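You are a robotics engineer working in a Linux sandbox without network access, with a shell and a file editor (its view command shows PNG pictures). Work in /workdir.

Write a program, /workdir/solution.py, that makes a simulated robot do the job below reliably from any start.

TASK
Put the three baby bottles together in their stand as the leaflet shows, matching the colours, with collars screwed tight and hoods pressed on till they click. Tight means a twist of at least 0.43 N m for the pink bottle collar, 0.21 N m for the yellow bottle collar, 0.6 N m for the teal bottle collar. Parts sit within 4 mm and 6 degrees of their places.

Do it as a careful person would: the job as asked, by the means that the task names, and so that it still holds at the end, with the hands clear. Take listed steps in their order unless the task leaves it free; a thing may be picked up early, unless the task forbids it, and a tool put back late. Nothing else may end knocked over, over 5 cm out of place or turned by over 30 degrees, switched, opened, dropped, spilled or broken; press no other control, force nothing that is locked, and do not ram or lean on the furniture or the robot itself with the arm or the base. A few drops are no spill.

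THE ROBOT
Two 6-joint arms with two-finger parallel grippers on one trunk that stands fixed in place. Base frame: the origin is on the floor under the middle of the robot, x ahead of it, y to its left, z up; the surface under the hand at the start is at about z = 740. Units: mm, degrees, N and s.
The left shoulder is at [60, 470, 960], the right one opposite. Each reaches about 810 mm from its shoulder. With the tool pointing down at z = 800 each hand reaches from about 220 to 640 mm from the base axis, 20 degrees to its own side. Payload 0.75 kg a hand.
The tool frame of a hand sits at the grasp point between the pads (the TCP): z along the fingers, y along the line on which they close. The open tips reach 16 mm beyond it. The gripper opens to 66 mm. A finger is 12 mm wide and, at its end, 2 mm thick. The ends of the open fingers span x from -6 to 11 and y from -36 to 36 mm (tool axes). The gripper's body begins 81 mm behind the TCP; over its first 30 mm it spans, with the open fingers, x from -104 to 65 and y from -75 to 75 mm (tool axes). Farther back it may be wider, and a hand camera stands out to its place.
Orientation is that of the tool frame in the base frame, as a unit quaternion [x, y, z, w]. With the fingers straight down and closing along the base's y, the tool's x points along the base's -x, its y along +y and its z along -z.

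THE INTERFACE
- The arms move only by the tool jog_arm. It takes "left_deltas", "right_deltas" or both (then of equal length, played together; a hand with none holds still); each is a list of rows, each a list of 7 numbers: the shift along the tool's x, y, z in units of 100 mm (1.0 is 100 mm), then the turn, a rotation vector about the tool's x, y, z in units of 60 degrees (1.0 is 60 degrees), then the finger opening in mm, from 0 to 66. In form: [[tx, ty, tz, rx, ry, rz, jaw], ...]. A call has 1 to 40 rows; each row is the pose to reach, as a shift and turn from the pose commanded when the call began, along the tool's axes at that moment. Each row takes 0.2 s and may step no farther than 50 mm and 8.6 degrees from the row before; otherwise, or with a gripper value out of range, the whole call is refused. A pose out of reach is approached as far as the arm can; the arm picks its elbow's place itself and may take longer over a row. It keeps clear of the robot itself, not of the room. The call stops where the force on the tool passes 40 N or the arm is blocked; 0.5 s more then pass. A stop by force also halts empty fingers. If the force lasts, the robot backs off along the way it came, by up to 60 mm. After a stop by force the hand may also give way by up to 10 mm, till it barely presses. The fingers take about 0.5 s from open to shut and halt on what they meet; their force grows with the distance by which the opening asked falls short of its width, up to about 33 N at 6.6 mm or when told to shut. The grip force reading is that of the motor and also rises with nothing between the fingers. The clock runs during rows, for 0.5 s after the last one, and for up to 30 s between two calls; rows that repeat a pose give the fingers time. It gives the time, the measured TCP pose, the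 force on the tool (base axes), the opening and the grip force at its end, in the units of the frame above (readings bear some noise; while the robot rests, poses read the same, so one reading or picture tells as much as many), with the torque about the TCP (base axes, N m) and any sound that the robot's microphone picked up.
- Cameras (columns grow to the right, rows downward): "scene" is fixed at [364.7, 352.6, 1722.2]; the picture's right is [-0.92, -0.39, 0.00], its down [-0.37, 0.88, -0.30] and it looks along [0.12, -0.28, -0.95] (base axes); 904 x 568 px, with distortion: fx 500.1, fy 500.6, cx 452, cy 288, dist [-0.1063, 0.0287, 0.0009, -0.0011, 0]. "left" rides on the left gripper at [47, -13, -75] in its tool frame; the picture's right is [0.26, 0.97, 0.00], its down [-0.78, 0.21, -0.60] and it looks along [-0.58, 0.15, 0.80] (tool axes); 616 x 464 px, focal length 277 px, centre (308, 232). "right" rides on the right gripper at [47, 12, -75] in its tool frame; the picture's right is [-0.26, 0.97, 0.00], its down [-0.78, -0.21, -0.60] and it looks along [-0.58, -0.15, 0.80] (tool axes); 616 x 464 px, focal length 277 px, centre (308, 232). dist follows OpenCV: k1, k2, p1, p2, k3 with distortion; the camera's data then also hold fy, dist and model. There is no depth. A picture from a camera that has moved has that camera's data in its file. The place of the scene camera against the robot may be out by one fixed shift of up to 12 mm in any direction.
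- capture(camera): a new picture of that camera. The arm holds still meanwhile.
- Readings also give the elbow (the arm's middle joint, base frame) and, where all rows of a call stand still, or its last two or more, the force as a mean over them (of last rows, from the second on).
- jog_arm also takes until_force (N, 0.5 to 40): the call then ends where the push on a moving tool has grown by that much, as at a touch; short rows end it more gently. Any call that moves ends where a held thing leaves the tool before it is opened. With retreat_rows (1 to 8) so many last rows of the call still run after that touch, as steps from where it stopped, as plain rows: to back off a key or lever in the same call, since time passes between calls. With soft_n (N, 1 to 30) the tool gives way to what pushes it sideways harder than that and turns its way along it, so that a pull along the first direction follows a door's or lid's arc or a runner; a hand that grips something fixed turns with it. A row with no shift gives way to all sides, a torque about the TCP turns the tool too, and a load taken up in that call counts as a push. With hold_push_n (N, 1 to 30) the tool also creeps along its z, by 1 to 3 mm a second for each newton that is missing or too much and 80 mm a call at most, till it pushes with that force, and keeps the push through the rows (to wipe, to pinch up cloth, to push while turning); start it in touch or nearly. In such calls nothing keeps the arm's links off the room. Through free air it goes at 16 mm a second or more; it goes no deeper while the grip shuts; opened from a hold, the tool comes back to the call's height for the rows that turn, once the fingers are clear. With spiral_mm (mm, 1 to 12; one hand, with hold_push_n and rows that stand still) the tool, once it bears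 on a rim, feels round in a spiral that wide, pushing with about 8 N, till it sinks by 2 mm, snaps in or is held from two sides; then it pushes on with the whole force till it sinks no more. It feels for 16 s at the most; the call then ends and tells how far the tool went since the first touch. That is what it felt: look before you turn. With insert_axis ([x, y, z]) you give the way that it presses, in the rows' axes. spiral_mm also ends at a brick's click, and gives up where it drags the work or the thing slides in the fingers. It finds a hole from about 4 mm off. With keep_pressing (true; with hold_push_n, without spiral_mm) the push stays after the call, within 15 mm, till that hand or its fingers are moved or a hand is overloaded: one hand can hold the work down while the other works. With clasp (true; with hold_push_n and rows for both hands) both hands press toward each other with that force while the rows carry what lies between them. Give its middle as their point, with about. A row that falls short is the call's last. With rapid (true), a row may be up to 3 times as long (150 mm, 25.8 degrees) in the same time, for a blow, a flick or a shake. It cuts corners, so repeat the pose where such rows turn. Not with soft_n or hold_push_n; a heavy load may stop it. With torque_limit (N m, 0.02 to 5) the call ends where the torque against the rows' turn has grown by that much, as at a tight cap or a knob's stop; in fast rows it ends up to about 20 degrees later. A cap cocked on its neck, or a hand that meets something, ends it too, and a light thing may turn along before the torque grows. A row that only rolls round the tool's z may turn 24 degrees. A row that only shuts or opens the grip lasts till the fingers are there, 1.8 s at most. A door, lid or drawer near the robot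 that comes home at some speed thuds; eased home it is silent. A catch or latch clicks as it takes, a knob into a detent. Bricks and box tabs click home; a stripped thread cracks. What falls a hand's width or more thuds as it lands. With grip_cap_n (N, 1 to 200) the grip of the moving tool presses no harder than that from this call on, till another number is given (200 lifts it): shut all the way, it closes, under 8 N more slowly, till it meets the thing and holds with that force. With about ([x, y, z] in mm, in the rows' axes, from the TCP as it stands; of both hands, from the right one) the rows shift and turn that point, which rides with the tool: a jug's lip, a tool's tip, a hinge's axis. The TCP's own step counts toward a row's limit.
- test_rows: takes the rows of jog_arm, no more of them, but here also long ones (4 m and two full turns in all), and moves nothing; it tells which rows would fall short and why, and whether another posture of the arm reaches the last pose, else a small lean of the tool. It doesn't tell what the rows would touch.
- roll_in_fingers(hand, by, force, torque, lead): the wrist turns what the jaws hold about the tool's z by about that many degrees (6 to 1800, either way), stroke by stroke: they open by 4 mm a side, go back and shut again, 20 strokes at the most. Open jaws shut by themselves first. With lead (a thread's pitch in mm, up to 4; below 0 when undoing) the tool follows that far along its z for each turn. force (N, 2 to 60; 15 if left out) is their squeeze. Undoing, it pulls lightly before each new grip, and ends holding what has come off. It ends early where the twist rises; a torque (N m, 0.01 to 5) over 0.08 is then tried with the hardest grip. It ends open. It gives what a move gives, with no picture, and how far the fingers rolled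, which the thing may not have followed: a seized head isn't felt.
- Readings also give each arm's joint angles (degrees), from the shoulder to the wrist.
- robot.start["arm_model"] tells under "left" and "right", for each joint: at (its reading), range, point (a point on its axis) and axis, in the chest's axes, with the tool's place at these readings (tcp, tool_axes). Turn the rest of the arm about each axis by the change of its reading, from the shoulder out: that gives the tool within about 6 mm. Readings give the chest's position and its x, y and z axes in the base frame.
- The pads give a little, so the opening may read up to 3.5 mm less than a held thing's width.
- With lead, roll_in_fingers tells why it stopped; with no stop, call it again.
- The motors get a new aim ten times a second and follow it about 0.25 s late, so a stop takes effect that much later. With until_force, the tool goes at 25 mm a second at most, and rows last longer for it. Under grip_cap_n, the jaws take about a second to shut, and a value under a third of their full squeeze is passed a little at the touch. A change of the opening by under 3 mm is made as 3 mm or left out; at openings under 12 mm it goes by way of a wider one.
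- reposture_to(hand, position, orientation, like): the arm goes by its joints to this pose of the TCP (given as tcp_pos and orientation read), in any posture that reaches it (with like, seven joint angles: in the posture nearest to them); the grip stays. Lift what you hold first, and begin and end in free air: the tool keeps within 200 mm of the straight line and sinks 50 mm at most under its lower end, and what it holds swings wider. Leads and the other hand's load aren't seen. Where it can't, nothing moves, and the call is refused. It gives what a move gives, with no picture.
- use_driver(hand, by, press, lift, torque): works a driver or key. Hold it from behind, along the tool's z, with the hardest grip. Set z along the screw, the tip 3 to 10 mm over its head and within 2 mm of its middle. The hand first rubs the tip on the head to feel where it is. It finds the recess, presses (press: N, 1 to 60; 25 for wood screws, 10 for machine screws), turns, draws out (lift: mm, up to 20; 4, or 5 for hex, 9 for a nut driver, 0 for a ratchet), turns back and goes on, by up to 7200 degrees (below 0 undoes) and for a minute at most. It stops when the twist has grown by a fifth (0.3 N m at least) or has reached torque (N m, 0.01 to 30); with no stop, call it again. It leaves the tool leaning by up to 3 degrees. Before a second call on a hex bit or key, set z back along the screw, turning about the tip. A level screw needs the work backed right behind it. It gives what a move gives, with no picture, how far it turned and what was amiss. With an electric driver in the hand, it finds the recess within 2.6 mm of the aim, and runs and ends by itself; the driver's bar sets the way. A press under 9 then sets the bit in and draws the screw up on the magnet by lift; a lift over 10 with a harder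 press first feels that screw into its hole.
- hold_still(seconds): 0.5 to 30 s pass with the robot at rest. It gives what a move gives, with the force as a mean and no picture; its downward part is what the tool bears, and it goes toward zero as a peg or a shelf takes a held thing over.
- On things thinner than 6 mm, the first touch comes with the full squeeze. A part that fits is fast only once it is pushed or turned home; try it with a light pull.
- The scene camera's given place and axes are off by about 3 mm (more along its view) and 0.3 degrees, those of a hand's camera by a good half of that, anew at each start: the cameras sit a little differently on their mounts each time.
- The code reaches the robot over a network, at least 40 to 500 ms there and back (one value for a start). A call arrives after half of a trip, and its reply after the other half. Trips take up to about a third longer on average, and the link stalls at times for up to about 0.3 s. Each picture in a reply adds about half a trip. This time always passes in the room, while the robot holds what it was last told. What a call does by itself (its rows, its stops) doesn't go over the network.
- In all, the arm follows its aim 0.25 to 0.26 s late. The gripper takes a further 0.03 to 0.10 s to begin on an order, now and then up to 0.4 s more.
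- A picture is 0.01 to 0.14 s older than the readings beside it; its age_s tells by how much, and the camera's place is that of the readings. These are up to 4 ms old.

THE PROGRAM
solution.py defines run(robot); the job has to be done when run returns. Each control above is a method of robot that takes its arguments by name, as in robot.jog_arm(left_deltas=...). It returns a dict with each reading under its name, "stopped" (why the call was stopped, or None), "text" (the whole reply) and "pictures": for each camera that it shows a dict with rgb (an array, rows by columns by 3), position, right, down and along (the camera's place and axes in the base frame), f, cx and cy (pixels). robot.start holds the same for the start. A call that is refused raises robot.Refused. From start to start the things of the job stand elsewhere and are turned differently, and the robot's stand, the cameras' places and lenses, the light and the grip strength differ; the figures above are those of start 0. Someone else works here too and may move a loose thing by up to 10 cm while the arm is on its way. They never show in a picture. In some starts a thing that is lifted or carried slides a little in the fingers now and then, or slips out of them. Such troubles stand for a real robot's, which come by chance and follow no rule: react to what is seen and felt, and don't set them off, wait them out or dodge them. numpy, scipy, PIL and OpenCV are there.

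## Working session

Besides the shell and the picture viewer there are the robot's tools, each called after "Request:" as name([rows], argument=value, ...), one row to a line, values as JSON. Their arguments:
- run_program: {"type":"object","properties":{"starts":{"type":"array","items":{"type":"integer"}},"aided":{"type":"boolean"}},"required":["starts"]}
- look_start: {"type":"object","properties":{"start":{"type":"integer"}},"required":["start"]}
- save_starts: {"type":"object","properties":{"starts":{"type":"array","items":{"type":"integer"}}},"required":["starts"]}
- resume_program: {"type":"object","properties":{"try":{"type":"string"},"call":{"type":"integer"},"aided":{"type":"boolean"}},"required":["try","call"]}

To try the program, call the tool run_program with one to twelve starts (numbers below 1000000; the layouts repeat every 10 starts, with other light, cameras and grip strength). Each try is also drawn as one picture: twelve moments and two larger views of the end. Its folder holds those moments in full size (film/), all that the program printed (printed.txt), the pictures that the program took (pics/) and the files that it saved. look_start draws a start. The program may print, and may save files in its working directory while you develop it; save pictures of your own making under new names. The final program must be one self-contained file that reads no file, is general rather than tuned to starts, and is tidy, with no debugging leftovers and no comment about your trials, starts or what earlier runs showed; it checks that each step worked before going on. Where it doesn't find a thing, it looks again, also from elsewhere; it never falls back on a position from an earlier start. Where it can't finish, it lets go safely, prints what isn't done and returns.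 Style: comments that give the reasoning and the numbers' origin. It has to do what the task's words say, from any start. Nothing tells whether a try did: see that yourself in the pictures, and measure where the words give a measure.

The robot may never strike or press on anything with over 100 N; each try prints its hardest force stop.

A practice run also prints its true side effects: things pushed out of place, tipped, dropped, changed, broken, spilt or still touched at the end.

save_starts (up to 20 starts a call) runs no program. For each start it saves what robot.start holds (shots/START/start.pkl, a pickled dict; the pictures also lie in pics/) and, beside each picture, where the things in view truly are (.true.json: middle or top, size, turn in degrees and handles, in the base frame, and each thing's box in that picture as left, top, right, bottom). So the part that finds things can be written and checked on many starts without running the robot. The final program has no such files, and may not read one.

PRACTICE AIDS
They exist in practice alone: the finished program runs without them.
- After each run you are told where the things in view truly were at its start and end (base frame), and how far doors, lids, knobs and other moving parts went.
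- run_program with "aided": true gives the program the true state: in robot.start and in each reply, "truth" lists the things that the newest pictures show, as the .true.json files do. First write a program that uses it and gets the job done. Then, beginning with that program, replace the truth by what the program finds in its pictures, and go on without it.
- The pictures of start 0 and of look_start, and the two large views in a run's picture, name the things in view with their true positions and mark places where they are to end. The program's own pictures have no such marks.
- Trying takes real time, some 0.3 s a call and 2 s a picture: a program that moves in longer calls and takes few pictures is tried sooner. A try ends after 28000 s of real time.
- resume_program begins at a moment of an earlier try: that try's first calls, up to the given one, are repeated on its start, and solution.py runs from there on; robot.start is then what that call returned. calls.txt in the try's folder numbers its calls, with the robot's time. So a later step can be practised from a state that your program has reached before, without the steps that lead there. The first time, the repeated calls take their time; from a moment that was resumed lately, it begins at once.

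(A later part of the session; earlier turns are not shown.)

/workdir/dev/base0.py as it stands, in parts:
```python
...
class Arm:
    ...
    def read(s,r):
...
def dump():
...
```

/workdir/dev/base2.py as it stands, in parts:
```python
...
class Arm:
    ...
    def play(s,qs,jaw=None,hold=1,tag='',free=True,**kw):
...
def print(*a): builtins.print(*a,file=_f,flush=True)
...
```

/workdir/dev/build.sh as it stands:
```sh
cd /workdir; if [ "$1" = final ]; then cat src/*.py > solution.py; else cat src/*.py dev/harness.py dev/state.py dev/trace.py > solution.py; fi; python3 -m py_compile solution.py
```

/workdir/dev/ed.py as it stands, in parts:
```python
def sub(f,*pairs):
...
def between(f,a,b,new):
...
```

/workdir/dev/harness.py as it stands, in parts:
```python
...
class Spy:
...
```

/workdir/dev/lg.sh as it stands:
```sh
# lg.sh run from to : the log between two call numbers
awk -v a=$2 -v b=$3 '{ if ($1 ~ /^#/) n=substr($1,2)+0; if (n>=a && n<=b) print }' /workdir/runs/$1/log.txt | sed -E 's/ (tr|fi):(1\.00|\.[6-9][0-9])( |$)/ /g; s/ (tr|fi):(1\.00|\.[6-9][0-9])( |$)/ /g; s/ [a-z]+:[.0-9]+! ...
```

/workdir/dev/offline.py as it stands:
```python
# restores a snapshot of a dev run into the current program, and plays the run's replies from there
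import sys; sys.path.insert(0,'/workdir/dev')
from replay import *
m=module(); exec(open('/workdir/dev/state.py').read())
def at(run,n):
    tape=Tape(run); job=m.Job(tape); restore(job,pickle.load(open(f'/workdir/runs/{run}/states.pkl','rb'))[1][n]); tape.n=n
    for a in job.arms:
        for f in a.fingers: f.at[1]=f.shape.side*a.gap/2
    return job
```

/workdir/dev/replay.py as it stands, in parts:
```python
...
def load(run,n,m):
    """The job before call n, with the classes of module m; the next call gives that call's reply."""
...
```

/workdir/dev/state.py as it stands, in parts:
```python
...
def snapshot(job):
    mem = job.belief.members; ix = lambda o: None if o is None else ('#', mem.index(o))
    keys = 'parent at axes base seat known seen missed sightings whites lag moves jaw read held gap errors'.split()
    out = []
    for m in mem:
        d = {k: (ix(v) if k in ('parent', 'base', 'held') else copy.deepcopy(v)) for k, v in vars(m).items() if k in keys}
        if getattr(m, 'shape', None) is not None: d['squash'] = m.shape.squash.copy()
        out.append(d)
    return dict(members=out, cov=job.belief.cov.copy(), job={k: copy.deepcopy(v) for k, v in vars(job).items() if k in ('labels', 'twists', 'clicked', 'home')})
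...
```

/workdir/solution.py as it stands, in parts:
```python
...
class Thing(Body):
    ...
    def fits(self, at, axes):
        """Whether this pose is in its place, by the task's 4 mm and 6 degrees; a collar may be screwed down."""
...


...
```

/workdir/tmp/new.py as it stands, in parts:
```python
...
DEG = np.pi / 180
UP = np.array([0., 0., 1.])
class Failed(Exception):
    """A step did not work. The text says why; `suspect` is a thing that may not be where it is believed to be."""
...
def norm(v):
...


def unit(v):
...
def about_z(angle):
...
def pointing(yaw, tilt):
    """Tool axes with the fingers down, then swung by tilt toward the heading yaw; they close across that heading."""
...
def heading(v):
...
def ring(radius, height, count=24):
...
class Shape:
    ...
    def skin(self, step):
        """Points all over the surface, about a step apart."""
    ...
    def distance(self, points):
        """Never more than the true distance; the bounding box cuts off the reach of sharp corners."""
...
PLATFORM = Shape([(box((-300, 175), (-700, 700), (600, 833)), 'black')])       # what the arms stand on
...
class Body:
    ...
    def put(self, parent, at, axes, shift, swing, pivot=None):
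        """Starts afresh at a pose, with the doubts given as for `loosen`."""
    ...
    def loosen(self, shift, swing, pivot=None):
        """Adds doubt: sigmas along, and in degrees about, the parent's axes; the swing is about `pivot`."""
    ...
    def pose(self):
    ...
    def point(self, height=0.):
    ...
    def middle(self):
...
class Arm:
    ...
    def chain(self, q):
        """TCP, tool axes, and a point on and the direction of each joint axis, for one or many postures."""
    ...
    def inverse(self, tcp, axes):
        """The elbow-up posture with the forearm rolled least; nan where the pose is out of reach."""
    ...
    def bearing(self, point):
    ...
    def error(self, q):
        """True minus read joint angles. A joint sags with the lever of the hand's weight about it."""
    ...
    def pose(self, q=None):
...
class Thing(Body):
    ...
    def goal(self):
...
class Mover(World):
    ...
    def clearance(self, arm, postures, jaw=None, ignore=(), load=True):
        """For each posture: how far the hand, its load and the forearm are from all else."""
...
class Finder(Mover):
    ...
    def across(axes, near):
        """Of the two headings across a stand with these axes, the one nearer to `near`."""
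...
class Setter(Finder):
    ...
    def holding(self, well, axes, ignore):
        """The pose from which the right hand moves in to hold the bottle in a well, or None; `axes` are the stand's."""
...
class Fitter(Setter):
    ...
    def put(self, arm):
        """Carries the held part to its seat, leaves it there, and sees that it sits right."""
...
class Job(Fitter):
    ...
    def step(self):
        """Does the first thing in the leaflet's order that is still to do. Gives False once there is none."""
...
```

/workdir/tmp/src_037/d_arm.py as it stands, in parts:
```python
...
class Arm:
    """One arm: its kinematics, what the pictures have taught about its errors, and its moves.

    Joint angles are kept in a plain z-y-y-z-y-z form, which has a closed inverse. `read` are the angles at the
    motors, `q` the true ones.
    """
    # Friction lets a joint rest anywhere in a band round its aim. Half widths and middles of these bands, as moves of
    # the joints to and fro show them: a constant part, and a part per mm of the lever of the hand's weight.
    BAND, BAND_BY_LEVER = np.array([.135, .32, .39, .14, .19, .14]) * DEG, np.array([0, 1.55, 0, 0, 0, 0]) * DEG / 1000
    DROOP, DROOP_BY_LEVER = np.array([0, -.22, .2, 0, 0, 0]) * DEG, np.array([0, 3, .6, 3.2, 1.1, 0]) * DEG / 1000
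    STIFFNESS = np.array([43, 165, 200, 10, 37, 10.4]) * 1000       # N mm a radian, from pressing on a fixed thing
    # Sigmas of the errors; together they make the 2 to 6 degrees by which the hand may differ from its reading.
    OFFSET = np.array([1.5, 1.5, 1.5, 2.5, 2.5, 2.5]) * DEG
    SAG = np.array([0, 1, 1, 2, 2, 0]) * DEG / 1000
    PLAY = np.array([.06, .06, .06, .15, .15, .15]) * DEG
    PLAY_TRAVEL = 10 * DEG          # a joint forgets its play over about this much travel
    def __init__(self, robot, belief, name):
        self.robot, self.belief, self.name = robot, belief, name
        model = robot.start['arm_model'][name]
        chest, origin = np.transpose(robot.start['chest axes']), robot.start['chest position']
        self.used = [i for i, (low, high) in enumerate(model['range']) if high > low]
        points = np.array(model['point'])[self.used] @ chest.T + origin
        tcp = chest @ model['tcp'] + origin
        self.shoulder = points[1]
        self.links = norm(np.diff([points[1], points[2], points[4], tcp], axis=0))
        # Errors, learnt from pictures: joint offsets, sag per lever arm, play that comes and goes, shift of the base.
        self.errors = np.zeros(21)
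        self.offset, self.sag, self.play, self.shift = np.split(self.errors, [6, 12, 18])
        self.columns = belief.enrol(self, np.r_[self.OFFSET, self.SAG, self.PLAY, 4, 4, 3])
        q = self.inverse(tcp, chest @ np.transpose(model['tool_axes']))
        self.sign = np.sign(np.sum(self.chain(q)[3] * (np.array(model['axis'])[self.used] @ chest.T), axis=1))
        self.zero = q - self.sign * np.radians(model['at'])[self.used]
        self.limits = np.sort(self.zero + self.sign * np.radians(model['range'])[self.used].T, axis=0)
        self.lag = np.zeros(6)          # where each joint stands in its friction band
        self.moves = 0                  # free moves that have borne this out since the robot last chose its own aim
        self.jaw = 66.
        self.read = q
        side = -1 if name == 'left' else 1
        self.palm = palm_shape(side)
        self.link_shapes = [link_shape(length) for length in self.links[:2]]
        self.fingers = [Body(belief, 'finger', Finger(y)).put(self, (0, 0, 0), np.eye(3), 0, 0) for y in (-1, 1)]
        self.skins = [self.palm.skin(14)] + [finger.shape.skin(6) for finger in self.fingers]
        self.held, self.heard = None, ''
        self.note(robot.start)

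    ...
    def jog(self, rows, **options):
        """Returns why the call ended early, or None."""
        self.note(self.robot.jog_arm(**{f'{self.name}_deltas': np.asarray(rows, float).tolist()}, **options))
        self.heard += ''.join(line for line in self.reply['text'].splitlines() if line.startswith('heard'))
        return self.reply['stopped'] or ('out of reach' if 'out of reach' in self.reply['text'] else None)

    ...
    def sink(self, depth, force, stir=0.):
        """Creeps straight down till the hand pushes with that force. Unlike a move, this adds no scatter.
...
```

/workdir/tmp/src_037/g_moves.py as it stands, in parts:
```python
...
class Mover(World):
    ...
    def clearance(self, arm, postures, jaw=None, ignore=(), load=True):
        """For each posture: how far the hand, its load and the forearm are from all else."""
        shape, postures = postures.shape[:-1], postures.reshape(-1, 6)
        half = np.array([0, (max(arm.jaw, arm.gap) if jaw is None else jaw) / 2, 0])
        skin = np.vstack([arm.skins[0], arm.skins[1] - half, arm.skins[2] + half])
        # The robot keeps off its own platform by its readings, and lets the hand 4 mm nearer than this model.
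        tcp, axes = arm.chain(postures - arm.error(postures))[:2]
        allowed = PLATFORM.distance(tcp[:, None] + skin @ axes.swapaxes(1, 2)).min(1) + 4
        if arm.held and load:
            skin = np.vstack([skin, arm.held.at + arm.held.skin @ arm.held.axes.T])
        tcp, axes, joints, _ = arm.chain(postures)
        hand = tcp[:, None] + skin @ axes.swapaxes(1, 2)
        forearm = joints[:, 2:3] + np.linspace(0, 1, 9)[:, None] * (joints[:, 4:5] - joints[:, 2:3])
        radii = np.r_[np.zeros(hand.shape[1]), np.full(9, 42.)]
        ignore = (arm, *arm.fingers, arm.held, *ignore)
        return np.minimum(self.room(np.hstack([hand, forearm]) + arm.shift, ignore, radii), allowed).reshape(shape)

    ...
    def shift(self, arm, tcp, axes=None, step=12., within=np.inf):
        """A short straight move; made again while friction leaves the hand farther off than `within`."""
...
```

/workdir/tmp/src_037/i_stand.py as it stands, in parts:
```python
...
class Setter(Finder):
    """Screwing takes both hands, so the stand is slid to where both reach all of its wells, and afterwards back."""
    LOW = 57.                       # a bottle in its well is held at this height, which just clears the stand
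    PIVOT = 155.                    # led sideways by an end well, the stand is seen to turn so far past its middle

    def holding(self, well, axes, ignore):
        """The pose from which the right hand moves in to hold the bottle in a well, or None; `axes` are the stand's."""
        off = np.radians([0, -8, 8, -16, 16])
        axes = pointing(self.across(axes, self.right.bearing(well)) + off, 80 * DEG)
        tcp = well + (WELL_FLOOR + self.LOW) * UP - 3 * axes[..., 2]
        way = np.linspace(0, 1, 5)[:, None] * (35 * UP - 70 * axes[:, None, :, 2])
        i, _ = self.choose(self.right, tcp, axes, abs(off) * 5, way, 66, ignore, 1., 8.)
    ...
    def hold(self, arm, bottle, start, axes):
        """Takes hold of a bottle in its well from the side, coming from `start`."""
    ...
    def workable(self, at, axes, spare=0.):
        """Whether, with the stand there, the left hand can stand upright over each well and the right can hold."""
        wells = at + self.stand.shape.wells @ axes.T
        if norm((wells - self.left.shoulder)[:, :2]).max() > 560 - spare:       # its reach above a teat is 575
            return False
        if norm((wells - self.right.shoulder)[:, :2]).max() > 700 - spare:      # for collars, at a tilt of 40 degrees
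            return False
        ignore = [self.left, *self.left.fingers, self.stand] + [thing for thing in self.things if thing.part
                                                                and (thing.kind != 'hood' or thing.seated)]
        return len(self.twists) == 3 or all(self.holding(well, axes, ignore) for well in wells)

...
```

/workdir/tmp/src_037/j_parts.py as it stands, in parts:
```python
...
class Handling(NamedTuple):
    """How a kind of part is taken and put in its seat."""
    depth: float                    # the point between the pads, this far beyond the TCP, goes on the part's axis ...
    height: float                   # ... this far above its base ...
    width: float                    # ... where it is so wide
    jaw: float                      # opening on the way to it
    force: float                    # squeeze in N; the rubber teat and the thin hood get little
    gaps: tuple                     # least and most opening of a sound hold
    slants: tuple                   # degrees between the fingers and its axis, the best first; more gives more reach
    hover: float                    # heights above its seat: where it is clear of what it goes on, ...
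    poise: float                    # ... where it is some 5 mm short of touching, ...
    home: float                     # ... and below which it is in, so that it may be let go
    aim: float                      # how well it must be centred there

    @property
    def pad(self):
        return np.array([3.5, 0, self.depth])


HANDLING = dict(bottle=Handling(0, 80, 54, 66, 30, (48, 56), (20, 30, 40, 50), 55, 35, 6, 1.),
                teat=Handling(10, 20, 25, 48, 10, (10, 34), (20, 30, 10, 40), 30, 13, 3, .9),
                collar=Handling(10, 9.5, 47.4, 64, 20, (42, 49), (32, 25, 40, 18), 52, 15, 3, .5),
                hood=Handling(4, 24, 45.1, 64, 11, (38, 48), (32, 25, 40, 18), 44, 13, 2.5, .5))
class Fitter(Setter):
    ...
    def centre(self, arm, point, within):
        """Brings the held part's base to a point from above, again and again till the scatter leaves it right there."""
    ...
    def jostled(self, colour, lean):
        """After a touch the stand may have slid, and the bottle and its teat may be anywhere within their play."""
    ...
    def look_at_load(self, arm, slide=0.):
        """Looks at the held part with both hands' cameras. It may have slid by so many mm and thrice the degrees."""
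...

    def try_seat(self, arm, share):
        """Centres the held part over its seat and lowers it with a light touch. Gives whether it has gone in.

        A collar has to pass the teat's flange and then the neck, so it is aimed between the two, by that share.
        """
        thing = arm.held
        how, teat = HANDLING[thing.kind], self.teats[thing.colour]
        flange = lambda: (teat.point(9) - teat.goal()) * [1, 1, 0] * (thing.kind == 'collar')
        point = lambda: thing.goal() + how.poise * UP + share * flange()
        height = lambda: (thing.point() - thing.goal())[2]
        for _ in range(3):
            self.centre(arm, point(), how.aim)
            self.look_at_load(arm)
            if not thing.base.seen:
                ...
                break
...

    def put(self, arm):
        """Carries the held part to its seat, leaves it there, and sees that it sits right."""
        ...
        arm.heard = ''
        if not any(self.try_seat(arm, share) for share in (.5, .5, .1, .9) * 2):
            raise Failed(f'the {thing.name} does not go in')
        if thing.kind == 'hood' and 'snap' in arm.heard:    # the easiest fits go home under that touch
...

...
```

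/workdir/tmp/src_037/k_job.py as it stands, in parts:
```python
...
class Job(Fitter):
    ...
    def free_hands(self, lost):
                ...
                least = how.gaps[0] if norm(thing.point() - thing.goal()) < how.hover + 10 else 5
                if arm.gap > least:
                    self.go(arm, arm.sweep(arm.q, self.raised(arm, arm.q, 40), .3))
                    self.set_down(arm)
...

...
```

```bash
cd /workdir && export OMP_NUM_THREADS=1 && cat > dev/seatstat.py <<'E'
import sys,re; sys.path.insert(0,'/workdir/dev')
from offline import *
np=m.np; np.set_printoptions(suppress=True,precision=1,linewidth=200,sign=' ',floatmode='fixed')
rows=[]
def show(run,n):
    j=at(run,n); arm=[a for a in j.arms if a.held][0]; th=arm.held
    look=j.look_at_load; last=[None]
    def l(a,slide=0.):
        look(a,slide); b=j.bottles[th.colour]; R=m.about_z(m.heading(arm.pose()[1][:,2]))
        off=(th.point()-th.goal())@R; d=dict(off=off,at=th.point()@R,goal=th.goal()@R,lean=(th.pose()[1][:,2]@R)[:2]/m.DEG,blean=(b.pose()[1][:,2]@R)[:2]/m.DEG,fl=((j.teats[th.colour].point(9)-j.teats[th.colour].goal())@R)[:2])
        if slide and last[0] is not None: rows.append((run,j.robot.n,th.name,last[0],d))
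        last[0]=d
    j.look_at_load=l
    try: j.put(arm)
    except (m.Failed,Stop) as e: pass
for run in sys.argv[2:]:
    for l in open(f'/workdir/runs/{run}/log.txt'):
        if re.match('== put.*(collar|hood)',l): show(run,int(l.split('#')[1]))
pickle.dump(rows,open(sys.argv[1],'wb'))
E
(python3 dev/seatstat.py tmp/s1.pkl 037_start20{0,1,2,3,4} & sleep 3; python3 dev/seatstat.py tmp/s2.pkl 037_start20{5,6,7,8,9}; wait) 2>&1 | tail; cat > tmp/u.py <<'E'
import pickle,numpy as np
np.set_printoptions(suppress=True,precision=1,linewidth=200,sign=' ',floatmode='fixed')
rows=pickle.load(open('tmp/s1.pkl','rb'))+pickle.load(open('tmp/s2.pkl','rb'))
f=lambda v:' '.join(f'{x:4.1f}' for x in v)
for kind in('collar','hood'):
  for run,n,name,a,b in rows:
    if kind in name: print(run[-3:],n,name[0]+kind[0],'pre',f(a['off'][:2]),'|post',f(b['off']),'|moved',f((b['at']-a['at'])[:2]),'|goal',f((b['goal']-a['goal'])[:2]),'|dlean',f(b['lean']-a['lean']),'|dbl',f(b['blean']-a['blean']),'' if b['off'][2]<2.8 else 'X')
E
python3 tmp/u.py
```

```text
200 197 pc pre  0.0 -0.8 |post  0.6 -1.1  5.9 |moved  3.6  0.4 |goal  3.0  0.6 |dlean -1.1 -0.1 |dbl  1.1 -0.2 X
200 213 pc pre  0.6 -0.3 |post  1.5 -0.5  7.7 |moved  3.3  0.2 |goal  2.4  0.4 |dlean  0.2  0.1 |dbl  0.7 -0.4 X
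200 226 pc pre -0.3 -0.0 |post  0.3 -0.0  0.7 |moved  3.6 -0.0 |goal  3.0  0.0 |dlean  0.5  0.1 |dbl  1.3 -0.7 
200 266 yc pre -0.1 -0.3 |post -0.2 -0.2  1.0 |moved  2.0  1.2 |goal  2.1  1.0 |dlean -0.0  0.1 |dbl  0.7 -0.3 
200 293 tc pre -0.2  0.3 |post -0.4 -0.1  0.9 |moved  3.3  0.9 |goal  3.5  1.3 |dlean  0.5  0.0 |dbl  1.6 -0.7 
201 173 pc pre -0.6 -0.5 |post -0.2  0.4  0.9 |moved  2.0 -0.0 |goal  1.6 -0.9 |dlean  0.6 -0.3 |dbl  1.2 -0.3 
201 196 yc pre  0.2 -0.7 |post -0.0 -0.0  0.7 |moved  1.7 -0.2 |goal  2.0 -0.9 |dlean  0.4 -0.0 |dbl  0.5 -0.3 
201 222 tc pre -0.5  0.7 |post -0.2  0.0  0.7 |moved  0.9 -0.3 |goal  0.7  0.3 |dlean  0.4  0.0 |dbl  1.1 -0.1 
202 189 pc pre  0.8 -1.1 |post  1.7 -1.0  7.7 |moved  1.7 -0.0 |goal  0.7 -0.1 |dlean  0.4  0.1 |dbl  0.5 -0.3 X
202 201 pc pre -0.0 -0.2 |post  2.5 -0.3  7.9 |moved  4.4 -0.5 |goal  1.8 -0.4 |dlean -0.7 -0.0 |dbl  0.9 -0.2 X
202 224 pc pre -0.5  0.3 |post -0.2  0.2  0.8 |moved  1.7  0.2 |goal  1.4  0.2 |dlean  0.1 -0.0 |dbl  0.6  0.4 
202 246 yc pre -0.1 -0.2 |post  0.1  0.0  8.1 |moved  3.7  0.6 |goal  3.5  0.4 |dlean -0.8  0.2 |dbl  1.2 -0.8 X
202 279 yc pre -0.0 -0.1 |post  0.0 -0.0  0.7 |moved  1.7 -0.5 |goal  1.7 -0.6 |dlean  0.4 -0.1 |dbl  1.0 -0.4 
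202 311 tc pre -0.6  0.3 |post -0.1 -0.1  0.8 |moved  2.5 -0.4 |goal  1.9 -0.1 |dlean  0.1  0.0 |dbl  1.6 -0.7 
203 186 pc pre  0.1 -0.2 |post  0.5 -0.0  7.8 |moved  1.9  0.1 |goal  1.5 -0.1 |dlean  0.4 -0.1 |dbl  1.0 -0.1 X
203 199 pc pre -0.3  0.3 |post  0.1  0.3  0.7 |moved  1.1 -0.4 |goal  0.6 -0.4 |dlean  0.4 -0.0 |dbl  0.6 -0.4 
203 223 tc pre  0.1 -0.7 |post -0.0  0.1  0.7 |moved  2.1  0.2 |goal  2.2 -0.6 |dlean  0.5 -0.1 |dbl  1.5 -0.6 
203 251 yc pre  0.1 -0.3 |post -0.2 -0.0  0.7 |moved  0.3 -0.7 |goal  0.6 -0.9 |dlean  0.5 -0.1 |dbl  0.8 -0.2 
204 194 pc pre  0.4 -0.2 |post  1.3 -0.3  6.5 |moved  2.5 -0.3 |goal  1.6 -0.1 |dlean -0.7  0.0 |dbl  0.8 -0.0 X
204 204 pc pre  0.3 -0.6 |post -0.5  0.1  0.8 |moved  0.1 -0.5 |goal  0.9 -1.3 |dlean  0.6 -0.2 |dbl  1.0 -0.4 
204 227 yc pre  0.4 -1.0 |post  1.3 -0.7  6.3 |moved  2.5  0.0 |goal  1.6 -0.2 |dlean -0.8  0.0 |dbl  0.6 -0.4 X
204 253 yc pre -0.4 -0.1 |post -0.4 -0.1  0.8 |moved  2.1 -0.0 |goal  2.1 -0.1 |dlean -0.2  0.1 |dbl  0.2 -0.2 
204 276 tc pre -0.2  0.2 |post  0.7  0.3  5.7 |moved  1.3 -0.4 |goal  0.4 -0.5 |dlean  0.9  0.1 |dbl  0.4 -0.4 X
204 295 tc pre -0.2 -0.6 |post  0.1 -1.1  8.0 |moved  0.3 -1.3 |goal  0.0 -0.8 |dlean -0.4 -0.2 |dbl  0.6  0.2 X
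204 318 tc pre  0.5 -0.3 |post  0.3 -0.4  7.2 |moved -1.0 -0.1 |goal -0.8 -0.0 |dlean  1.6 -0.0 |dbl -0.1  0.1 X
204 330 tc pre -0.1 -0.8 |post  1.1 -0.7  6.4 |moved  2.5 -0.1 |goal  1.3 -0.2 |dlean -0.8 -0.0 |dbl  0.7  0.1 X
204 363 tc pre  0.7  2.5 |post  1.2  3.4  3.3 |moved  0.0 -0.5 |goal -0.4 -1.4 |dlean -0.6 -0.1 |dbl -0.7 -0.7 X
204 388 tc pre -1.5  0.3 |post  8.5 18.1 14.7 |moved  1.8  0.4 |goal -8.2 -17.5 |dlean  0.6  0.1 |dbl -2.8 -4.1 X
204 442 tc pre  1.3  3.4 |post -1.1  0.0  1.3 |moved -4.4 -0.6 |goal -2.0  2.7 |dlean -2.2 -0.3 |dbl -2.7 -1.3 
205 204 pc pre -0.1  0.4 |post -0.2  0.1  0.6 |moved  1.4 -1.1 |goal  1.5 -0.9 |dlean  0.5 -0.0 |dbl  1.0 -0.3 
205 244 yc pre  0.0  0.4 |post  0.8  0.8  7.1 |moved  1.4  0.1 |goal  0.6 -0.2 |dlean  1.7  0.2 |dbl  0.5 -0.3 X
205 284 yc pre  0.9  0.7 |post  1.7 -0.3  7.7 |moved  2.7 -0.8 |goal  1.8  0.2 |dlean  0.5  0.1 |dbl  0.2 -0.2 X
205 308 yc pre  0.0  0.1 |post  0.3  0.0  7.8 |moved  2.6  0.3 |goal  2.4  0.4 |dlean  0.6  0.2 |dbl  0.4 -0.4 X
205 328 yc pre -0.6 -0.2 |post -0.1 -0.2  0.7 |moved  1.3  0.1 |goal  0.8  0.1 |dlean -0.5  0.0 |dbl  0.2  0.0 
205 358 tc pre -0.2  0.4 |post -0.2 -0.0  0.8 |moved  0.3 -1.0 |goal  0.3 -0.5 |dlean  0.5 -0.0 |dbl  1.3 -0.0 
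206 178 pc pre -0.1  0.3 |post  0.2  0.2  0.6 |moved  0.7 -0.1 |goal  0.5 -0.0 |dlean  0.4  0.1 |dbl  0.8  0.2 
206 209 tc pre -0.9 -0.2 |post  0.0 -0.0  0.6 |moved  0.3 -0.9 |goal -0.6 -1.1 |dlean  0.3 -0.0 |dbl  1.1 -0.2 
206 233 yc pre -0.5 -0.5 |post -0.0 -0.0  0.8 |moved  1.4 -0.1 |goal  0.9 -0.6 |dlean  0.1  0.1 |dbl  0.7 -0.3 
207 176 pc pre  0.1 -0.9 |post  0.8 -0.6  5.8 |moved  2.0  1.0 |goal  1.2  0.7 |dlean -0.7 -0.1 |dbl  0.9  0.1 X
207 188 pc pre -0.1 -0.1 |post -0.1  0.4  0.9 |moved  1.6  0.1 |goal  1.6 -0.4 |dlean  1.1 -0.1 |dbl  1.4 -0.3 
207 210 tc pre  0.2 -0.2 |post  0.8  0.1  7.6 |moved  1.1 -0.5 |goal  0.4 -0.8 |dlean  1.0 -0.2 |dbl  1.0 -0.7 X
207 224 tc pre -0.7  0.6 |post -0.2 -0.0  1.0 |moved  2.0 -0.2 |goal  1.6  0.5 |dlean  0.2  0.1 |dbl  1.0 -0.0 
207 247 yc pre  0.1 -0.5 |post -0.3 -0.1  1.1 |moved  1.5  0.7 |goal  1.9  0.3 |dlean  0.4  0.0 |dbl  0.7 -0.2 
208 185 pc pre -0.2 -0.2 |post  0.0  0.2  0.7 |moved  2.3  0.4 |goal  2.1 -0.0 |dlean  0.5 -0.0 |dbl  1.2 -0.3 
208 205 yc pre -0.2 -0.7 |post -0.5  0.1  0.9 |moved  3.1  1.2 |goal  3.4  0.4 |dlean  0.4  0.1 |dbl  0.9  0.1 
208 226 tc pre -0.1 -0.1 |post -0.1  0.1  0.7 |moved  0.8 -0.3 |goal  0.8 -0.5 |dlean  0.5 -0.1 |dbl  1.3 -0.1 
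209 200 tc pre -0.4 -0.1 |post -0.0  0.0  0.8 |moved  3.0  1.0 |goal  2.7  0.8 |dlean  0.3  0.1 |dbl  1.2  0.1 
209 227 pc pre -0.9  0.2 |post -0.5 -0.1  1.0 |moved  2.6  0.0 |goal  2.1  0.4 |dlean  0.3  0.1 |dbl  0.9 -0.4 
209 247 yc pre -0.4  0.3 |post  0.5 -0.1  6.5 |moved  4.0  0.1 |goal  3.0  0.4 |dlean -1.1  0.1 |dbl  0.7 -0.9 X
209 265 yc pre -0.4  0.4 |post -0.5 -0.3  1.1 |moved  1.2  0.0 |goal  1.3  0.8 |dlean  0.1  0.1 |dbl  0.6 -0.0 
200 481 yh pre -0.3  0.3 |post -1.1  0.3  0.5 |moved  2.5  1.3 |goal  3.4  1.3 |dlean  3.4 -0.1 |dbl  1.3  0.8 
200 509 ph pre -0.3  0.6 |post  0.0 -0.4  0.1 |moved  2.9 -0.2 |goal  2.6  0.8 |dlean  1.2  0.3 |dbl  0.9  0.1 
200 531 th pre -0.3  0.2 |post  0.6 -0.1  0.2 |moved  2.6 -0.8 |goal  1.7 -0.5 |dlean -0.6 -0.3 |dbl  1.2 -0.5 
201 383 yh pre -0.5  0.4 |post -1.1 -0.1  0.5 |moved  1.6  0.6 |goal  2.3  1.1 |dlean  3.5 -0.1 |dbl  1.3  0.4 
201 409 ph pre  0.1 -0.6 |post -0.5 -0.2  0.4 |moved  1.1  0.4 |goal  1.6 -0.0 |dlean  2.3 -0.3 |dbl  0.8 -0.6 
201 447 th pre -0.7 -0.2 |post  1.3 -0.3  1.5 |moved  8.5  1.9 |goal  6.5  2.0 |dlean -3.9  0.4 |dbl  0.6 -0.7 
202 479 th pre -0.5  0.5 |post  0.0  0.1  0.3 |moved  2.5 -0.7 |goal  1.9 -0.3 |dlean  0.5 -0.1 |dbl  0.9  0.0 
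202 501 yh pre -0.3  0.5 |post -0.1 -0.1 -0.0 |moved  1.0 -0.0 |goal  0.8  0.5 |dlean  1.8 -0.3 |dbl  0.8  0.1 
202 527 ph pre -0.5 -0.3 |post -0.3 -0.2 -0.2 |moved  1.9 -0.1 |goal  1.8 -0.3 |dlean  1.7  0.2 |dbl  0.9 -0.1 
203 401 th pre  0.0 -0.0 |post -0.9 -0.0  0.3 |moved  0.2 -0.4 |goal  1.2 -0.4 |dlean  3.8 -0.0 |dbl  1.1  0.0 
203 422 yh pre -0.7 -0.3 |post -1.1  0.1  0.5 |moved -0.8 -0.6 |goal -0.5 -1.0 |dlean  4.1 -0.2 |dbl  0.7  0.1 
203 442 ph pre -0.7  0.3 |post -0.9  0.2  0.2 |moved  0.1 -0.2 |goal  0.3 -0.1 |dlean  3.2 -0.0 |dbl  0.8 -0.1 
204 635 yh pre -0.6 -0.2 |post -0.5 -0.1  0.2 |moved  1.1  0.1 |goal  0.9  0.1 |dlean  2.7 -0.4 |dbl  0.7 -0.2 
204 657 ph pre -0.7 -0.1 |post -1.1 -0.2  0.3 |moved  1.1  0.3 |goal  1.5  0.3 |dlean  3.6 -0.1 |dbl  0.7  0.5 
204 694 th pre  0.3  0.2 |post -0.8  0.3  0.7 |moved  0.8  0.6 |goal  1.9  0.5 |dlean  2.2 -0.4 |dbl  0.3  0.3 
205 544 yh pre -0.4  0.3 |post -0.2  0.2  0.1 |moved  0.9  0.1 |goal  0.8  0.1 |dlean  2.2 -0.1 |dbl  0.7  0.2 
205 565 ph pre -0.7 -0.2 |post -0.1 -0.0 -0.0 |moved  1.8  0.2 |goal  1.2  0.1 |dlean  2.1  0.0 |dbl -0.0 -0.2 
205 587 th pre -0.5  0.2 |post -0.3  0.3  0.7 |moved  3.2  0.7 |goal  3.0  0.6 |dlean  0.6 -0.3 |dbl  1.0 -0.0 
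206 390 th pre -0.7  0.0 |post -0.1  0.3  1.0 |moved  0.0 -1.0 |goal -0.6 -1.2 |dlean -0.7 -0.1 |dbl  0.4  0.1 
206 424 yh pre  0.3 -0.2 |post  0.2 -0.1  0.5 |moved  0.5 -0.3 |goal  0.6 -0.3 |dlean  0.4 -0.2 |dbl  0.3  0.5 
206 456 ph pre  0.6  0.4 |post  1.9  0.6  7.4 |moved  2.3 -0.2 |goal  1.0 -0.4 |dlean -1.5 -0.3 |dbl  0.8  0.6 X
206 481 ph pre -0.1  0.3 |post  0.3  0.4  8.9 |moved  1.7 -0.3 |goal  1.3 -0.4 |dlean  0.8  0.1 |dbl  0.8  0.4 X
206 492 ph pre  0.0  0.2 |post -4.6 -0.3  6.7 |moved -3.9 -0.4 |goal  0.7  0.1 |dlean -1.3  0.0 |dbl  0.4  0.3 X
206 504 ph pre -0.2 -0.0 |post  1.9  0.1  5.7 |moved  1.3 -0.5 |goal -0.9 -0.6 |dlean  1.6 -0.3 |dbl  0.1  0.3 X
206 517 ph pre  0.5  0.2 |post  1.3  0.6  7.1 |moved  2.2 -0.1 |goal  1.4 -0.4 |dlean -1.2 -0.3 |dbl  1.2  0.2 X
206 537 ph pre -0.7  0.3 |post -0.4  0.1  7.9 |moved  0.4  0.1 |goal  0.1  0.3 |dlean  0.7 -0.0 |dbl  0.7  0.3 X
206 554 ph pre -0.1  0.2 |post  0.2  0.4  8.1 |moved  0.7 -0.0 |goal  0.5 -0.2 |dlean  1.3 -0.1 |dbl  0.7  0.3 X
206 571 ph pre  0.0  0.2 |post  0.6 -0.0  9.2 |moved  0.4  0.3 |goal -0.2  0.5 |dlean  1.3  0.0 |dbl  0.2  0.4 X
206 617 ph pre  0.5  0.4 |post  2.6  0.8  6.3 |moved  1.2 -0.5 |goal -0.9 -0.9 |dlean  1.1 -0.1 |dbl  0.2  0.2 X
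206 633 ph pre  0.3 -0.6 |post  1.2 -0.2  0.5 |moved  1.9  0.0 |goal  1.1 -0.4 |dlean -0.9  0.3 |dbl  0.6 -0.2 
207 405 th pre -0.5 -0.3 |post -0.2 -0.1  0.2 |moved  2.2  0.4 |goal  1.9  0.2 |dlean  1.8 -0.2 |dbl  0.6  0.0 
207 448 yh pre  0.3 -0.0 |post -1.1 -0.1  0.4 |moved -0.3 -0.0 |goal  1.1  0.0 |dlean  3.8 -0.2 |dbl  0.8 -0.1 
207 474 ph pre -0.7 -0.3 |post -0.9  0.2  0.5 |moved  0.7 -0.3 |goal  0.9 -0.7 |dlean  4.5  0.2 |dbl  0.9  0.1 
208 392 yh pre -0.4 -0.3 |post -1.5 -0.2  0.5 |moved  0.7  0.1 |goal  1.8  0.0 |dlean  4.0 -0.2 |dbl  1.1  0.1 
208 422 ph pre -0.5  0.3 |post -1.7  0.3  0.6 |moved  0.0  0.2 |goal  1.2  0.2 |dlean  4.0  0.1 |dbl  0.5 -0.0 
208 443 th pre -0.4  0.0 |post -0.3 -0.1  0.4 |moved  6.0  1.7 |goal  5.8  1.9 |dlean  1.3 -0.2 |dbl  0.2 -0.3 
209 428 th pre -0.2  0.5 |post  0.2 -0.3  0.4 |moved  2.6  0.0 |goal  2.2  0.8 |dlean -0.5  0.2 |dbl  0.8  0.4 
209 451 yh pre -0.5  0.3 |post -2.4  0.3  6.5 |moved  1.3  0.6 |goal  3.2  0.6 |dlean  3.5 -0.1 |dbl  1.2  0.1 X
209 478 yh pre  0.2 -0.2 |post  1.7 -0.3  6.5 |moved  2.4  0.3 |goal  1.0  0.4 |dlean -3.8  0.0 |dbl  0.0  0.3 X
209 496 yh pre -0.4 -0.0 |post -1.1  0.2  0.9 |moved  1.6  1.3 |goal  2.4  1.0 |dlean  5.1 -0.0 |dbl  0.8  0.3 
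209 527 yh pre -0.3 -0.2 |post -0.3 -0.1  1.6 |moved  2.2  1.0 |goal  2.2  0.9 |dlean -2.2 -0.3 |dbl  0.6  0.4 
209 547 ph pre  0.5 -0.1 |post  0.6  0.2  1.0 |moved  5.2  1.7 |goal  5.1  1.5 |dlean -1.8  0.0 |dbl  1.0  0.1 
```

```bash
cd /workdir && export OMP_NUM_THREADS=1 && sh dev/lg.sh 037_start209 366 369 200; cat > tmp/u.py <<'E'
import sys,re,glob; sys.path.insert(0,'/workdir/dev')
from offline import *
np.set_printoptions(precision=1)
for f in sorted(glob.glob('runs/037_*/log.txt')):
    run=f.split('/')[1]
    for l in open(f):
        if l.startswith('== tighten'):
            j=at(run,int(l.split('#')[1])); b=j.bottles[l.split()[2]]
            if b.point()[0]>300: continue
            well=b.point(-6); off=np.radians([0,-8,8,-16,16,-24,24]); a=j.right
            axes=m.pointing(j.across(j.stand.axes,a.bearing(well))+off,80*m.DEG); tcp=well+63*m.UP-3*axes[...,2]
            q=a.inverse(tcp,axes); half=np.array([0,33,0]); skin=np.vstack([a.skins[0],a.skins[1]-half,a.skins[2]+half])
            t,ax=a.chain(q-a.error(q))[:2]; al=m.PLATFORM.distance(t[:,None]+skin@ax.swapaxes(1,2)).min(1)+4
            s=j.holding(well,j.stand.axes,[j.left,*j.left.fingers])
            print(run[-3:],well[:2],round(m.heading(j.stand.axes[:,0])/m.DEG),'allowed',al,'all',j.clearance(a,q,66,[j.left,*j.left.fingers]),'chosen',round((m.heading(s[1][:,2])-m.heading(axes[0,:,2]))/m.DEG))
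E
python3 tmp/u.py; grep -h "robot's body" runs/03*/log.txt | cut -c1-200
```

```text
#366 look left 0.3s st:.65 tc:.90 yc:.95 pb:.71 yb:.86 tb:.13!100/0 pc:1.00 te:.98 te:.92
#367 R t=723 n=12 (248.5,100.4,803.3) q6=26 F(-3,-7,4) T(0.17,-0.03,0.17) gap 65.5 
#368 R t=724 n=2 (248.4,100.5,803.2) q6=26 F(-4,-6,5) T(0.14,-0.02,0.16) gap 65.5 
#369 R t=725 n=2 (248.4,100.5,803.2) q6=26 F(-2,-7,4) T(0.16,0.02,0.14) gap 65.5 
200 [261.1  89.7] 176 allowed [-11.4 -26.3  -0.5 -38.5  11.6 -38.5  25.6] all [-11.4 -26.3  -0.5 -38.5   4.6 -40.   -4.3] chosen 16
201 [261.2 106.4] 169 allowed [-21.3 -29.7  -5.4 -30.1   6.5 -33.4  18.8] all [-21.3 -29.7  -5.4 -39.2   4.1 -40.5  -4.6] chosen 16
202 [262.3 105.4] 168 allowed [-11.3 -23.8   1.2 -34.1  10.9 -37.2  20.5] all [-12.6 -26.8   1.2 -38.7   2.8 -41.   -6.3] chosen 16
203 [262.3 105.6] 169 allowed [ -1.9 -15.   13.  -25.9  28.  -29.2  39.2] all [-11.9 -26.2   4.2 -38.3   4.1 -40.7  -4.5] chosen 16
204 [268.7 108.4] 169 allowed [ -0.9 -14.7  15.  -26.2  27.8 -30.4  40.2] all [ -5.6 -19.8   6.5 -36.6   4.6 -40.   -4. ] chosen 8
205 [262.2 107.4] 170 allowed [ -0.7 -14.8  15.3 -26.7  29.6 -32.7  40.8] all [-10.5 -25.    5.7 -37.3   2.  -40.5  -6.6] chosen 8
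206 [263.1 106.8] 164 allowed [ -0.5 -12.7  13.6 -22.7  29.4 -30.5  44.5] all [-19.6 -34.5  -4.4 -39.9   3.2 -40.2  -6.1] chosen 16
207 [262.8 103.4] 168 allowed [-18.  -32.8  -2.7 -40.3   7.5 -39.9  19.6] all [-18.  -32.8  -2.7 -40.3   4.4 -40.7  -4.3] chosen 16
208 [260.5 106.1] 169 allowed [ -9.2 -24.2   7.8 -34.9  21.2 -35.1  33.4] all [-13.1 -27.5   3.1 -39.6   4.  -40.6  -4.9] chosen 16
209 [247.8 105.1] -9 allowed [-23.7 -39.8  -8.  -43.4   3.4 -46.3  16.3] all [-23.7 -39.8  -8.  -43.4   3.4 -46.3  -4.7] chosen 16
209 [247.7 105.7] -9 allowed [-24.  -40.   -8.3 -43.2   3.5 -46.5  16. ] all [-24.  -40.   -8.3 -43.2   3.5 -46.5  -4.9] chosen 16
#361 R t=715 n=12 (248.3,97.2,817.0) q6=26 F(-2,-7,5) T(0.16,-0.03,0.17) gap 65.5  out of reach (row 11: the arm would meet the robot's body; short by 9.0 mm and 0.0 degrees)  
```

```bash
cd /workdir && export OMP_NUM_THREADS=1 && python3 - <<'E'
exec(open('dev/ed.py').read())
sub('i_stand.py',("""        \"\"\"Whether, with the stand there, the left hand can stand upright over each well and the right can hold.\"\"\"
""","""        \"\"\"Whether, with the stand there, the left hand can stand upright over each well and the right can hold.

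        With `spare`, that must also be so once the stand has slid that far away, or toward the platform.
        \"\"\"
"""),
("all(self.holding(well, axes, ignore) for well in wells)","all(self.holding(well, axes, ignore) for well in wells - [spare, 0, 0])"))
sub('g_moves.py',("""        # The robot keeps off its own platform by its readings, and lets the hand 4 mm nearer than this model.
""","""        # The robot keeps off its own platform by its readings, not by where the hand truly is.
"""),(""".min(1) + 4
""",""".min(1) + arm.leeway
"""))
sub('d_arm.py',("""        self.jaw = 66.
        self.read = q
""","""        self.leeway = 4.                # the robot lets the hand's model this far into its platform's; see `jog`
        self.jaw = 66.
        self.read = q
"""),("""        return self.reply['stopped'] or ('out of""","""        if "meet the robot's body" in self.reply['text']:
            self.leeway = max(self.leeway - 3, -5)      # so the same way is not planned again
        return self.reply['stopped'] or ('out of"""))
sub('j_parts.py',("""    aim: float                      # how well it must be centred there
""","""    aim: float                      # how well it must be centred there
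    drift: float = 0.               # how far it is seen to drift along the fingers' heading as it is lowered
"""),("52, 15, 3, .5),","52, 15, 3, .5, .5),"),
("""        if not any(self.try_seat(arm, share) for share in (.5, .5, .1, .9) * 2):
""","""        # The pictures may be off by about as much as the fit allows, so later tries go round the seat's middle.
        if not any(self.try_seat(arm, aside) for aside in (0, 0, *ring(1.6, 0, 6)[[0, 2, 4, 1, 3, 5]])):
"""))
between('j_parts.py',"    def try_seat(","    def put(",'''    def try_seat(self, arm, aside):
        """Centres the held part over its seat and lowers it with a light touch. Gives whether it has gone in.

        `aside` shifts the aim, in units of the accuracy that the part needs.
        """
        thing = arm.held
        how, bottle, teat = HANDLING[thing.kind], self.bottles[thing.colour], self.teats[thing.colour]
        aside = how.aim * aside - how.drift * unit(arm.pose()[1][:, 2] * [1, 1, 0])
        # A collar has to pass the teat's flange and then the neck, so it is aimed midway between the two.
        flange = lambda: (teat.point(9) - teat.goal()) * [.5, .5, 0] * (thing.kind == 'collar')
        point = lambda: thing.goal() + how.poise * UP + flange() + aside
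        height = lambda: (thing.point() - thing.goal())[2]
        for _ in range(3):
            self.centre(arm, point(), how.aim)
            self.look_at_load(arm)
            if not thing.base.seen:
                raise Failed(f'the {thing.base.name} is not where it was', thing.base)
            if height() < how.home + 2 or norm((thing.point() - point())[:2]) < how.aim + .3:
                break
        arm.sink(how.poise, 3)
        # A well has under a millimetre of play. Stirring only helps there: a bottle would sway along with the hand.
        for _ in range(2):
            if thing.kind == 'bottle' and height() > how.home:
                arm.sink(height(), 3, stir=4.5)
        self.jostled(thing.colour, 1.5)
        self.look_at_load(arm, 1.)
        self.jostled(thing.colour, .3)
        if 'snap' in arm.heard or height() < how.home and thing.pose()[1][2, 2] > np.cos(8 * DEG):
            return True
        # As it is lifted for another try, a collar may yet catch the thread and take the bottle along.
        self.shift(arm, arm.pose()[0] + 15 * UP, step=5.)
        bottle.loosen((0, 0, 8 * (thing.kind == 'collar')), 0)
        return False

''')
E
sed -i "s/lag moves jaw/lag moves leeway jaw/" dev/state.py; python3 dev/dry.py 0 | tail -2;  sh dev/dry10.sh | grep -oE "^[0-9] stand.{25}|Done|Not done.*|Setback.*"; cat dev/resume.py
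```

```text
   left pink bottle [-43.  50. 101. -88.  61. 148.] head -120 tilt 64 shunt [ 0.4 -0.1  0. ] 0 Done. Twists read: pink 1.00 N m, yellow 1.00 N m, teal 1.00 N m
0 {'rows': 1650} 9s
Done
Done
Done
Done
Done
Done
Done
Done
Done
Done
# resume.py RUN CALL [script]: builds a solution.py that goes on from a saved state; the script may define go_on(job)
import pickle,sys,glob,base64,zlib,os
start,S=pickle.load(open(f'/workdir/runs/{sys.argv[1]}/states.pkl','rb'))
start=dict(start); start['pictures']={k:{a:b for a,b in v.items() if a!='rgb'} for k,v in start['pictures'].items()}
blob=base64.b64encode(zlib.compress(pickle.dumps((start,S[int(sys.argv[2])])))).decode()
rd=lambda f:open(f).read()
src=''.join(map(rd,sorted(glob.glob('/workdir/src/*.py'))))
src+=f'''
def go_on(job): job.run()
def run(robot):
    import base64,zlib
    start,s=pickle.loads(zlib.decompress(base64.b64decode({blob!r})))
    now,robot.start=robot.start,start
    job=Job(robot); restore(job,s); go_on(job)
'''+(rd(sys.argv[3]) if len(sys.argv)>3 else '')+rd('/workdir/dev/harness.py')+rd('/workdir/dev/state.py')+rd('/workdir/dev/trace.py')
open('/workdir/solution.py','w').write(src); compile(src,'solution.py','exec')
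```

```bash
cd /workdir && cat > tmp/hook.py <<'E'
def go_on(job):
    real = job.try_seat; done = set()
    def fake(arm, aside):
        ok = real(arm, aside); th = arm.held; b = job.bottles[th.colour]
        print(th.name, ok, th.point() - th.goal(), b.at - b.seat)
        if ok and th not in done:
            done.add(th); job.shift(arm, arm.pose()[0] + 15 * UP, step=5.); b.loosen((0, 0, 8), 0); return False
        return ok
    job.try_seat = fake
    look = job.look_at_load
    def l(a, slide=0.):
        look(a, slide); th = a.held; b = job.bottles[th.colour]; print('  ', slide, th.point() - th.goal(), b.at - b.seat)
    job.look_at_load = l
    job.put(job.right); job.step(); job.step()
E
python3 dev/resume.py 037_start204 185 tmp/hook.py
```

```text
(no output)
```

Request:
resume_program(try="037_start204", call=185)

```text
start 204: the program ran to its end; ended at 457 s after 99 calls; force stops 0; side effects: none; picture: runs/038_start204/film.png
truly, at the start (base frame, mm): wooden bottle stand middle [589.0, 108.0, 758.0], turned -98.0 degrees; pink baby bottle middle [541.0, 413.0, 804.0], turned -102.0 degrees; bottle teat middle [440.0, 350.0, 766.0], turned -102.0 degrees; yellow baby bottle middle [624.0, 395.0, 804.0], turned -77.0 degrees; bottle teat middle [523.0, 331.0, 766.0], turned -102.0 degrees; teal baby bottle middle [458.0, 432.0, 804.0], turned -52.0 degrees; bottle teat middle [606.0, 313.0, 766.0], turned -102.0 degrees; pink bottle collar middle [653.0, -167.0, 755.0], turned -105.0 degrees; pink bottle hood middle [468.0, -199.0, 766.0], turned -105.0 degrees; yellow bottle collar middle [489.0, -122.0, 755.0], turned -105.0 degrees; yellow bottle hood middle [550.0, -222.0, 766.0], turned -105.0 degrees;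 teal bottle collar middle [571.0, -144.0, 755.0], turned -105.0 degrees; teal bottle hood middle [632.0, -244.0, 766.0], turned -105.0 degrees; drying tray middle [533.0, 374.0, 747.0], turned -102.0 degrees
truly, at the end (base frame, mm): wooden bottle stand middle [354.0, 94.0, 758.0], turned -10.0 degrees; pink baby bottle middle [268.0, 111.0, 805.0], turned -164.0 degrees; bottle teat middle [268.0, 110.0, 878.0], turned -91.0 degrees; yellow baby bottle middle [354.0, 95.0, 805.0], turned -162.0 degrees; bottle teat middle [354.0, 95.0, 878.0], turned -130.0 degrees; teal baby bottle middle [441.0, 80.0, 805.0], turned -115.0 degrees; bottle teat middle [441.0, 80.0, 878.0], turned -137.0 degrees; pink bottle collar middle [268.0, 111.0, 869.0], turned -64.0 degrees; pink bottle hood middle [468.0, -199.0, 766.0], turned -105.0 degrees; yellow bottle collar middle [354.0, 95.0, 869.0], turned -42.0 degrees; yellow bottle hood middle [550.0, -222.0, 766.0], turned -105.0 degrees; teal bottle collar middle [441.0, 80.0, 869.0], turned -109.0 degrees; teal bottle hood middle [632.0, -244.0, 766.0], turned -105.0 degrees; drying tray middle [561.0, -183.0, 747.0], turned -105.0 degrees; drying tray middle [533.0, 374.0, 747.0], turned -102.0 degrees
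   1.0 [-0.7 -0.2 54. ] [ 0.6  0.  -0.1]
   0.0 [-0.3  0.3 14.5] [0.5 0.3 0. ]
   1.0 [-0.1  1.2  5.9] [0.6 0.5 0.1]
pink collar False [-1.  -0.1 17.3] [0. 0. 0.]
   0.0 [-0.1 -1.1 12.3] [0.4 0.2 0.5]
   1.0 [-0.4 -0.3  0.9] [0.7 0.1 0.1]
pink collar True [0.8 1.4 1. ] [0. 0. 0.]
   0.0 [ 0.  -0.2  0.7] [-0.3 -0.2 13.2]
   1.0 [-0.4 -0.3  0.9] [0.5 0.  0.2]
pink collar True [1.1 1.6 1. ] [0. 0. 0.]
   1.0 [-0.1 -0.1 53.2] [-0.2  1.6  0. ]
   0.0 [ 0.9 -0.5 13.3] [-0.2  1.6  0.1]
   1.0 [-0.2 -0.3  0.9] [-0.1  1.1  0. ]
yellow collar True [ 0.9 -0.4  0.9] [0. 0. 0.]
   0.0 [-0.1 -0.4  0.9] [-0.2 -0.2 15.2]
   1.0 [-0.5 -0.7  1.9] [ 0.1 -0.2  0.6]
yellow collar True [0.4 0.2 2.5] [0. 0. 0.]
   1.0 [ 1.   0.5 47.3] [ 0.  -0.6 -0. ]
   0.0 [ 0.3 -0.1 13. ] [ 0.  -0.6 -0. ]
   1.0 [-0.6 -0.5  1.1] [ 0.1 -0.1 -0.1]
teal collar True [0.3 1.5 1. ] [0. 0. 0.]
   0.0 [-0.4 -0.4  1.1] [-0.3  0.4 16. ]
   1.0 [-0.6 -0.5  1. ] [ 0.   0.  -0.1]
teal collar True [0.3 0.7 0.9] [0. 0. 0.]
```

```bash
cd /workdir && export OMP_NUM_THREADS=1 && python3 - <<'E'
exec(open('dev/ed.py').read())
sub('k_job.py',("""                if arm.gap > least:
""","""                if arm.gap > least and not thing.fits(*thing.pose()):       # in its seat, it would lift its bottle
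"""))
sub('j_parts.py',("# how far it is seen to drift along the fingers' heading as it is lowered","# how far the joints' friction leads it off along the fingers as it is lowered"),
('''    """How a kind of part is taken and put in its seat."""''','''    """How a kind of part is taken and put in its seat. The lengths follow from its outline and from its fit's play."""'''))
sub('i_stand.py',("# led sideways by an end well, the stand is seen to turn so far past its middle","# measured: led sideways by an end well, the stand turns so far past its middle"))
sub('d_arm.py',("""Half widths and middles of these bands, as moves of
    # the joints to and fro show them: a constant part,""","""Half widths and middles of these bands, measured by
    # moving each joint to and fro: a constant part,"""))
E
sh dev/build.sh final; awk 'length>120{print FNR": "length}' solution.py; grep -niE "start [0-9]|trial|earlier|\brun\b|debug|practice|open\(" solution.py; python3 - <<'E'
import ast,re
s=open('/workdir/solution.py').read(); t=ast.parse(s)
names=set()
for n in ast.walk(t):
    if isinstance(n,(ast.FunctionDef,ast.ClassDef)): names.add(n.name)
    if isinstance(n,ast.Name) and isinstance(n.ctx,ast.Store): names.add(n.id)
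    if isinstance(n,ast.Attribute) and isinstance(n.ctx,ast.Store): names.add(n.attr)
    if isinstance(n,ast.alias): names.add(n.asname or n.name)
print([n for n in names if len(re.findall(r'\b'+n+r'\b',s))<2])
for f in ast.walk(t):
    if isinstance(f,ast.FunctionDef):
        st={n.id for n in ast.walk(f) if isinstance(n,ast.Name) and isinstance(n.ctx,ast.Store)}|{a.arg for a in f.args.args}; ld={n.id for n in ast.walk(f) if isinstance(n,ast.Name) and isinstance(n.ctx,ast.Load)}
        if st-ld-{'_','self'}: print(f.name,st-ld-{'_','self'})
E
wc solution.py
```

```text
1966:    def run(self):
1997:def run(robot):
1998:    Job(robot).run()
[]
edges {'eye'}
edges {'eye'}
  1998  13728 109407 solution.py
```

```bash
cd /workdir && mkdir -p tmp/src_039 && cp src/*.py tmp/src_039/ && sh dev/build.sh
```

```text
(no output)
```

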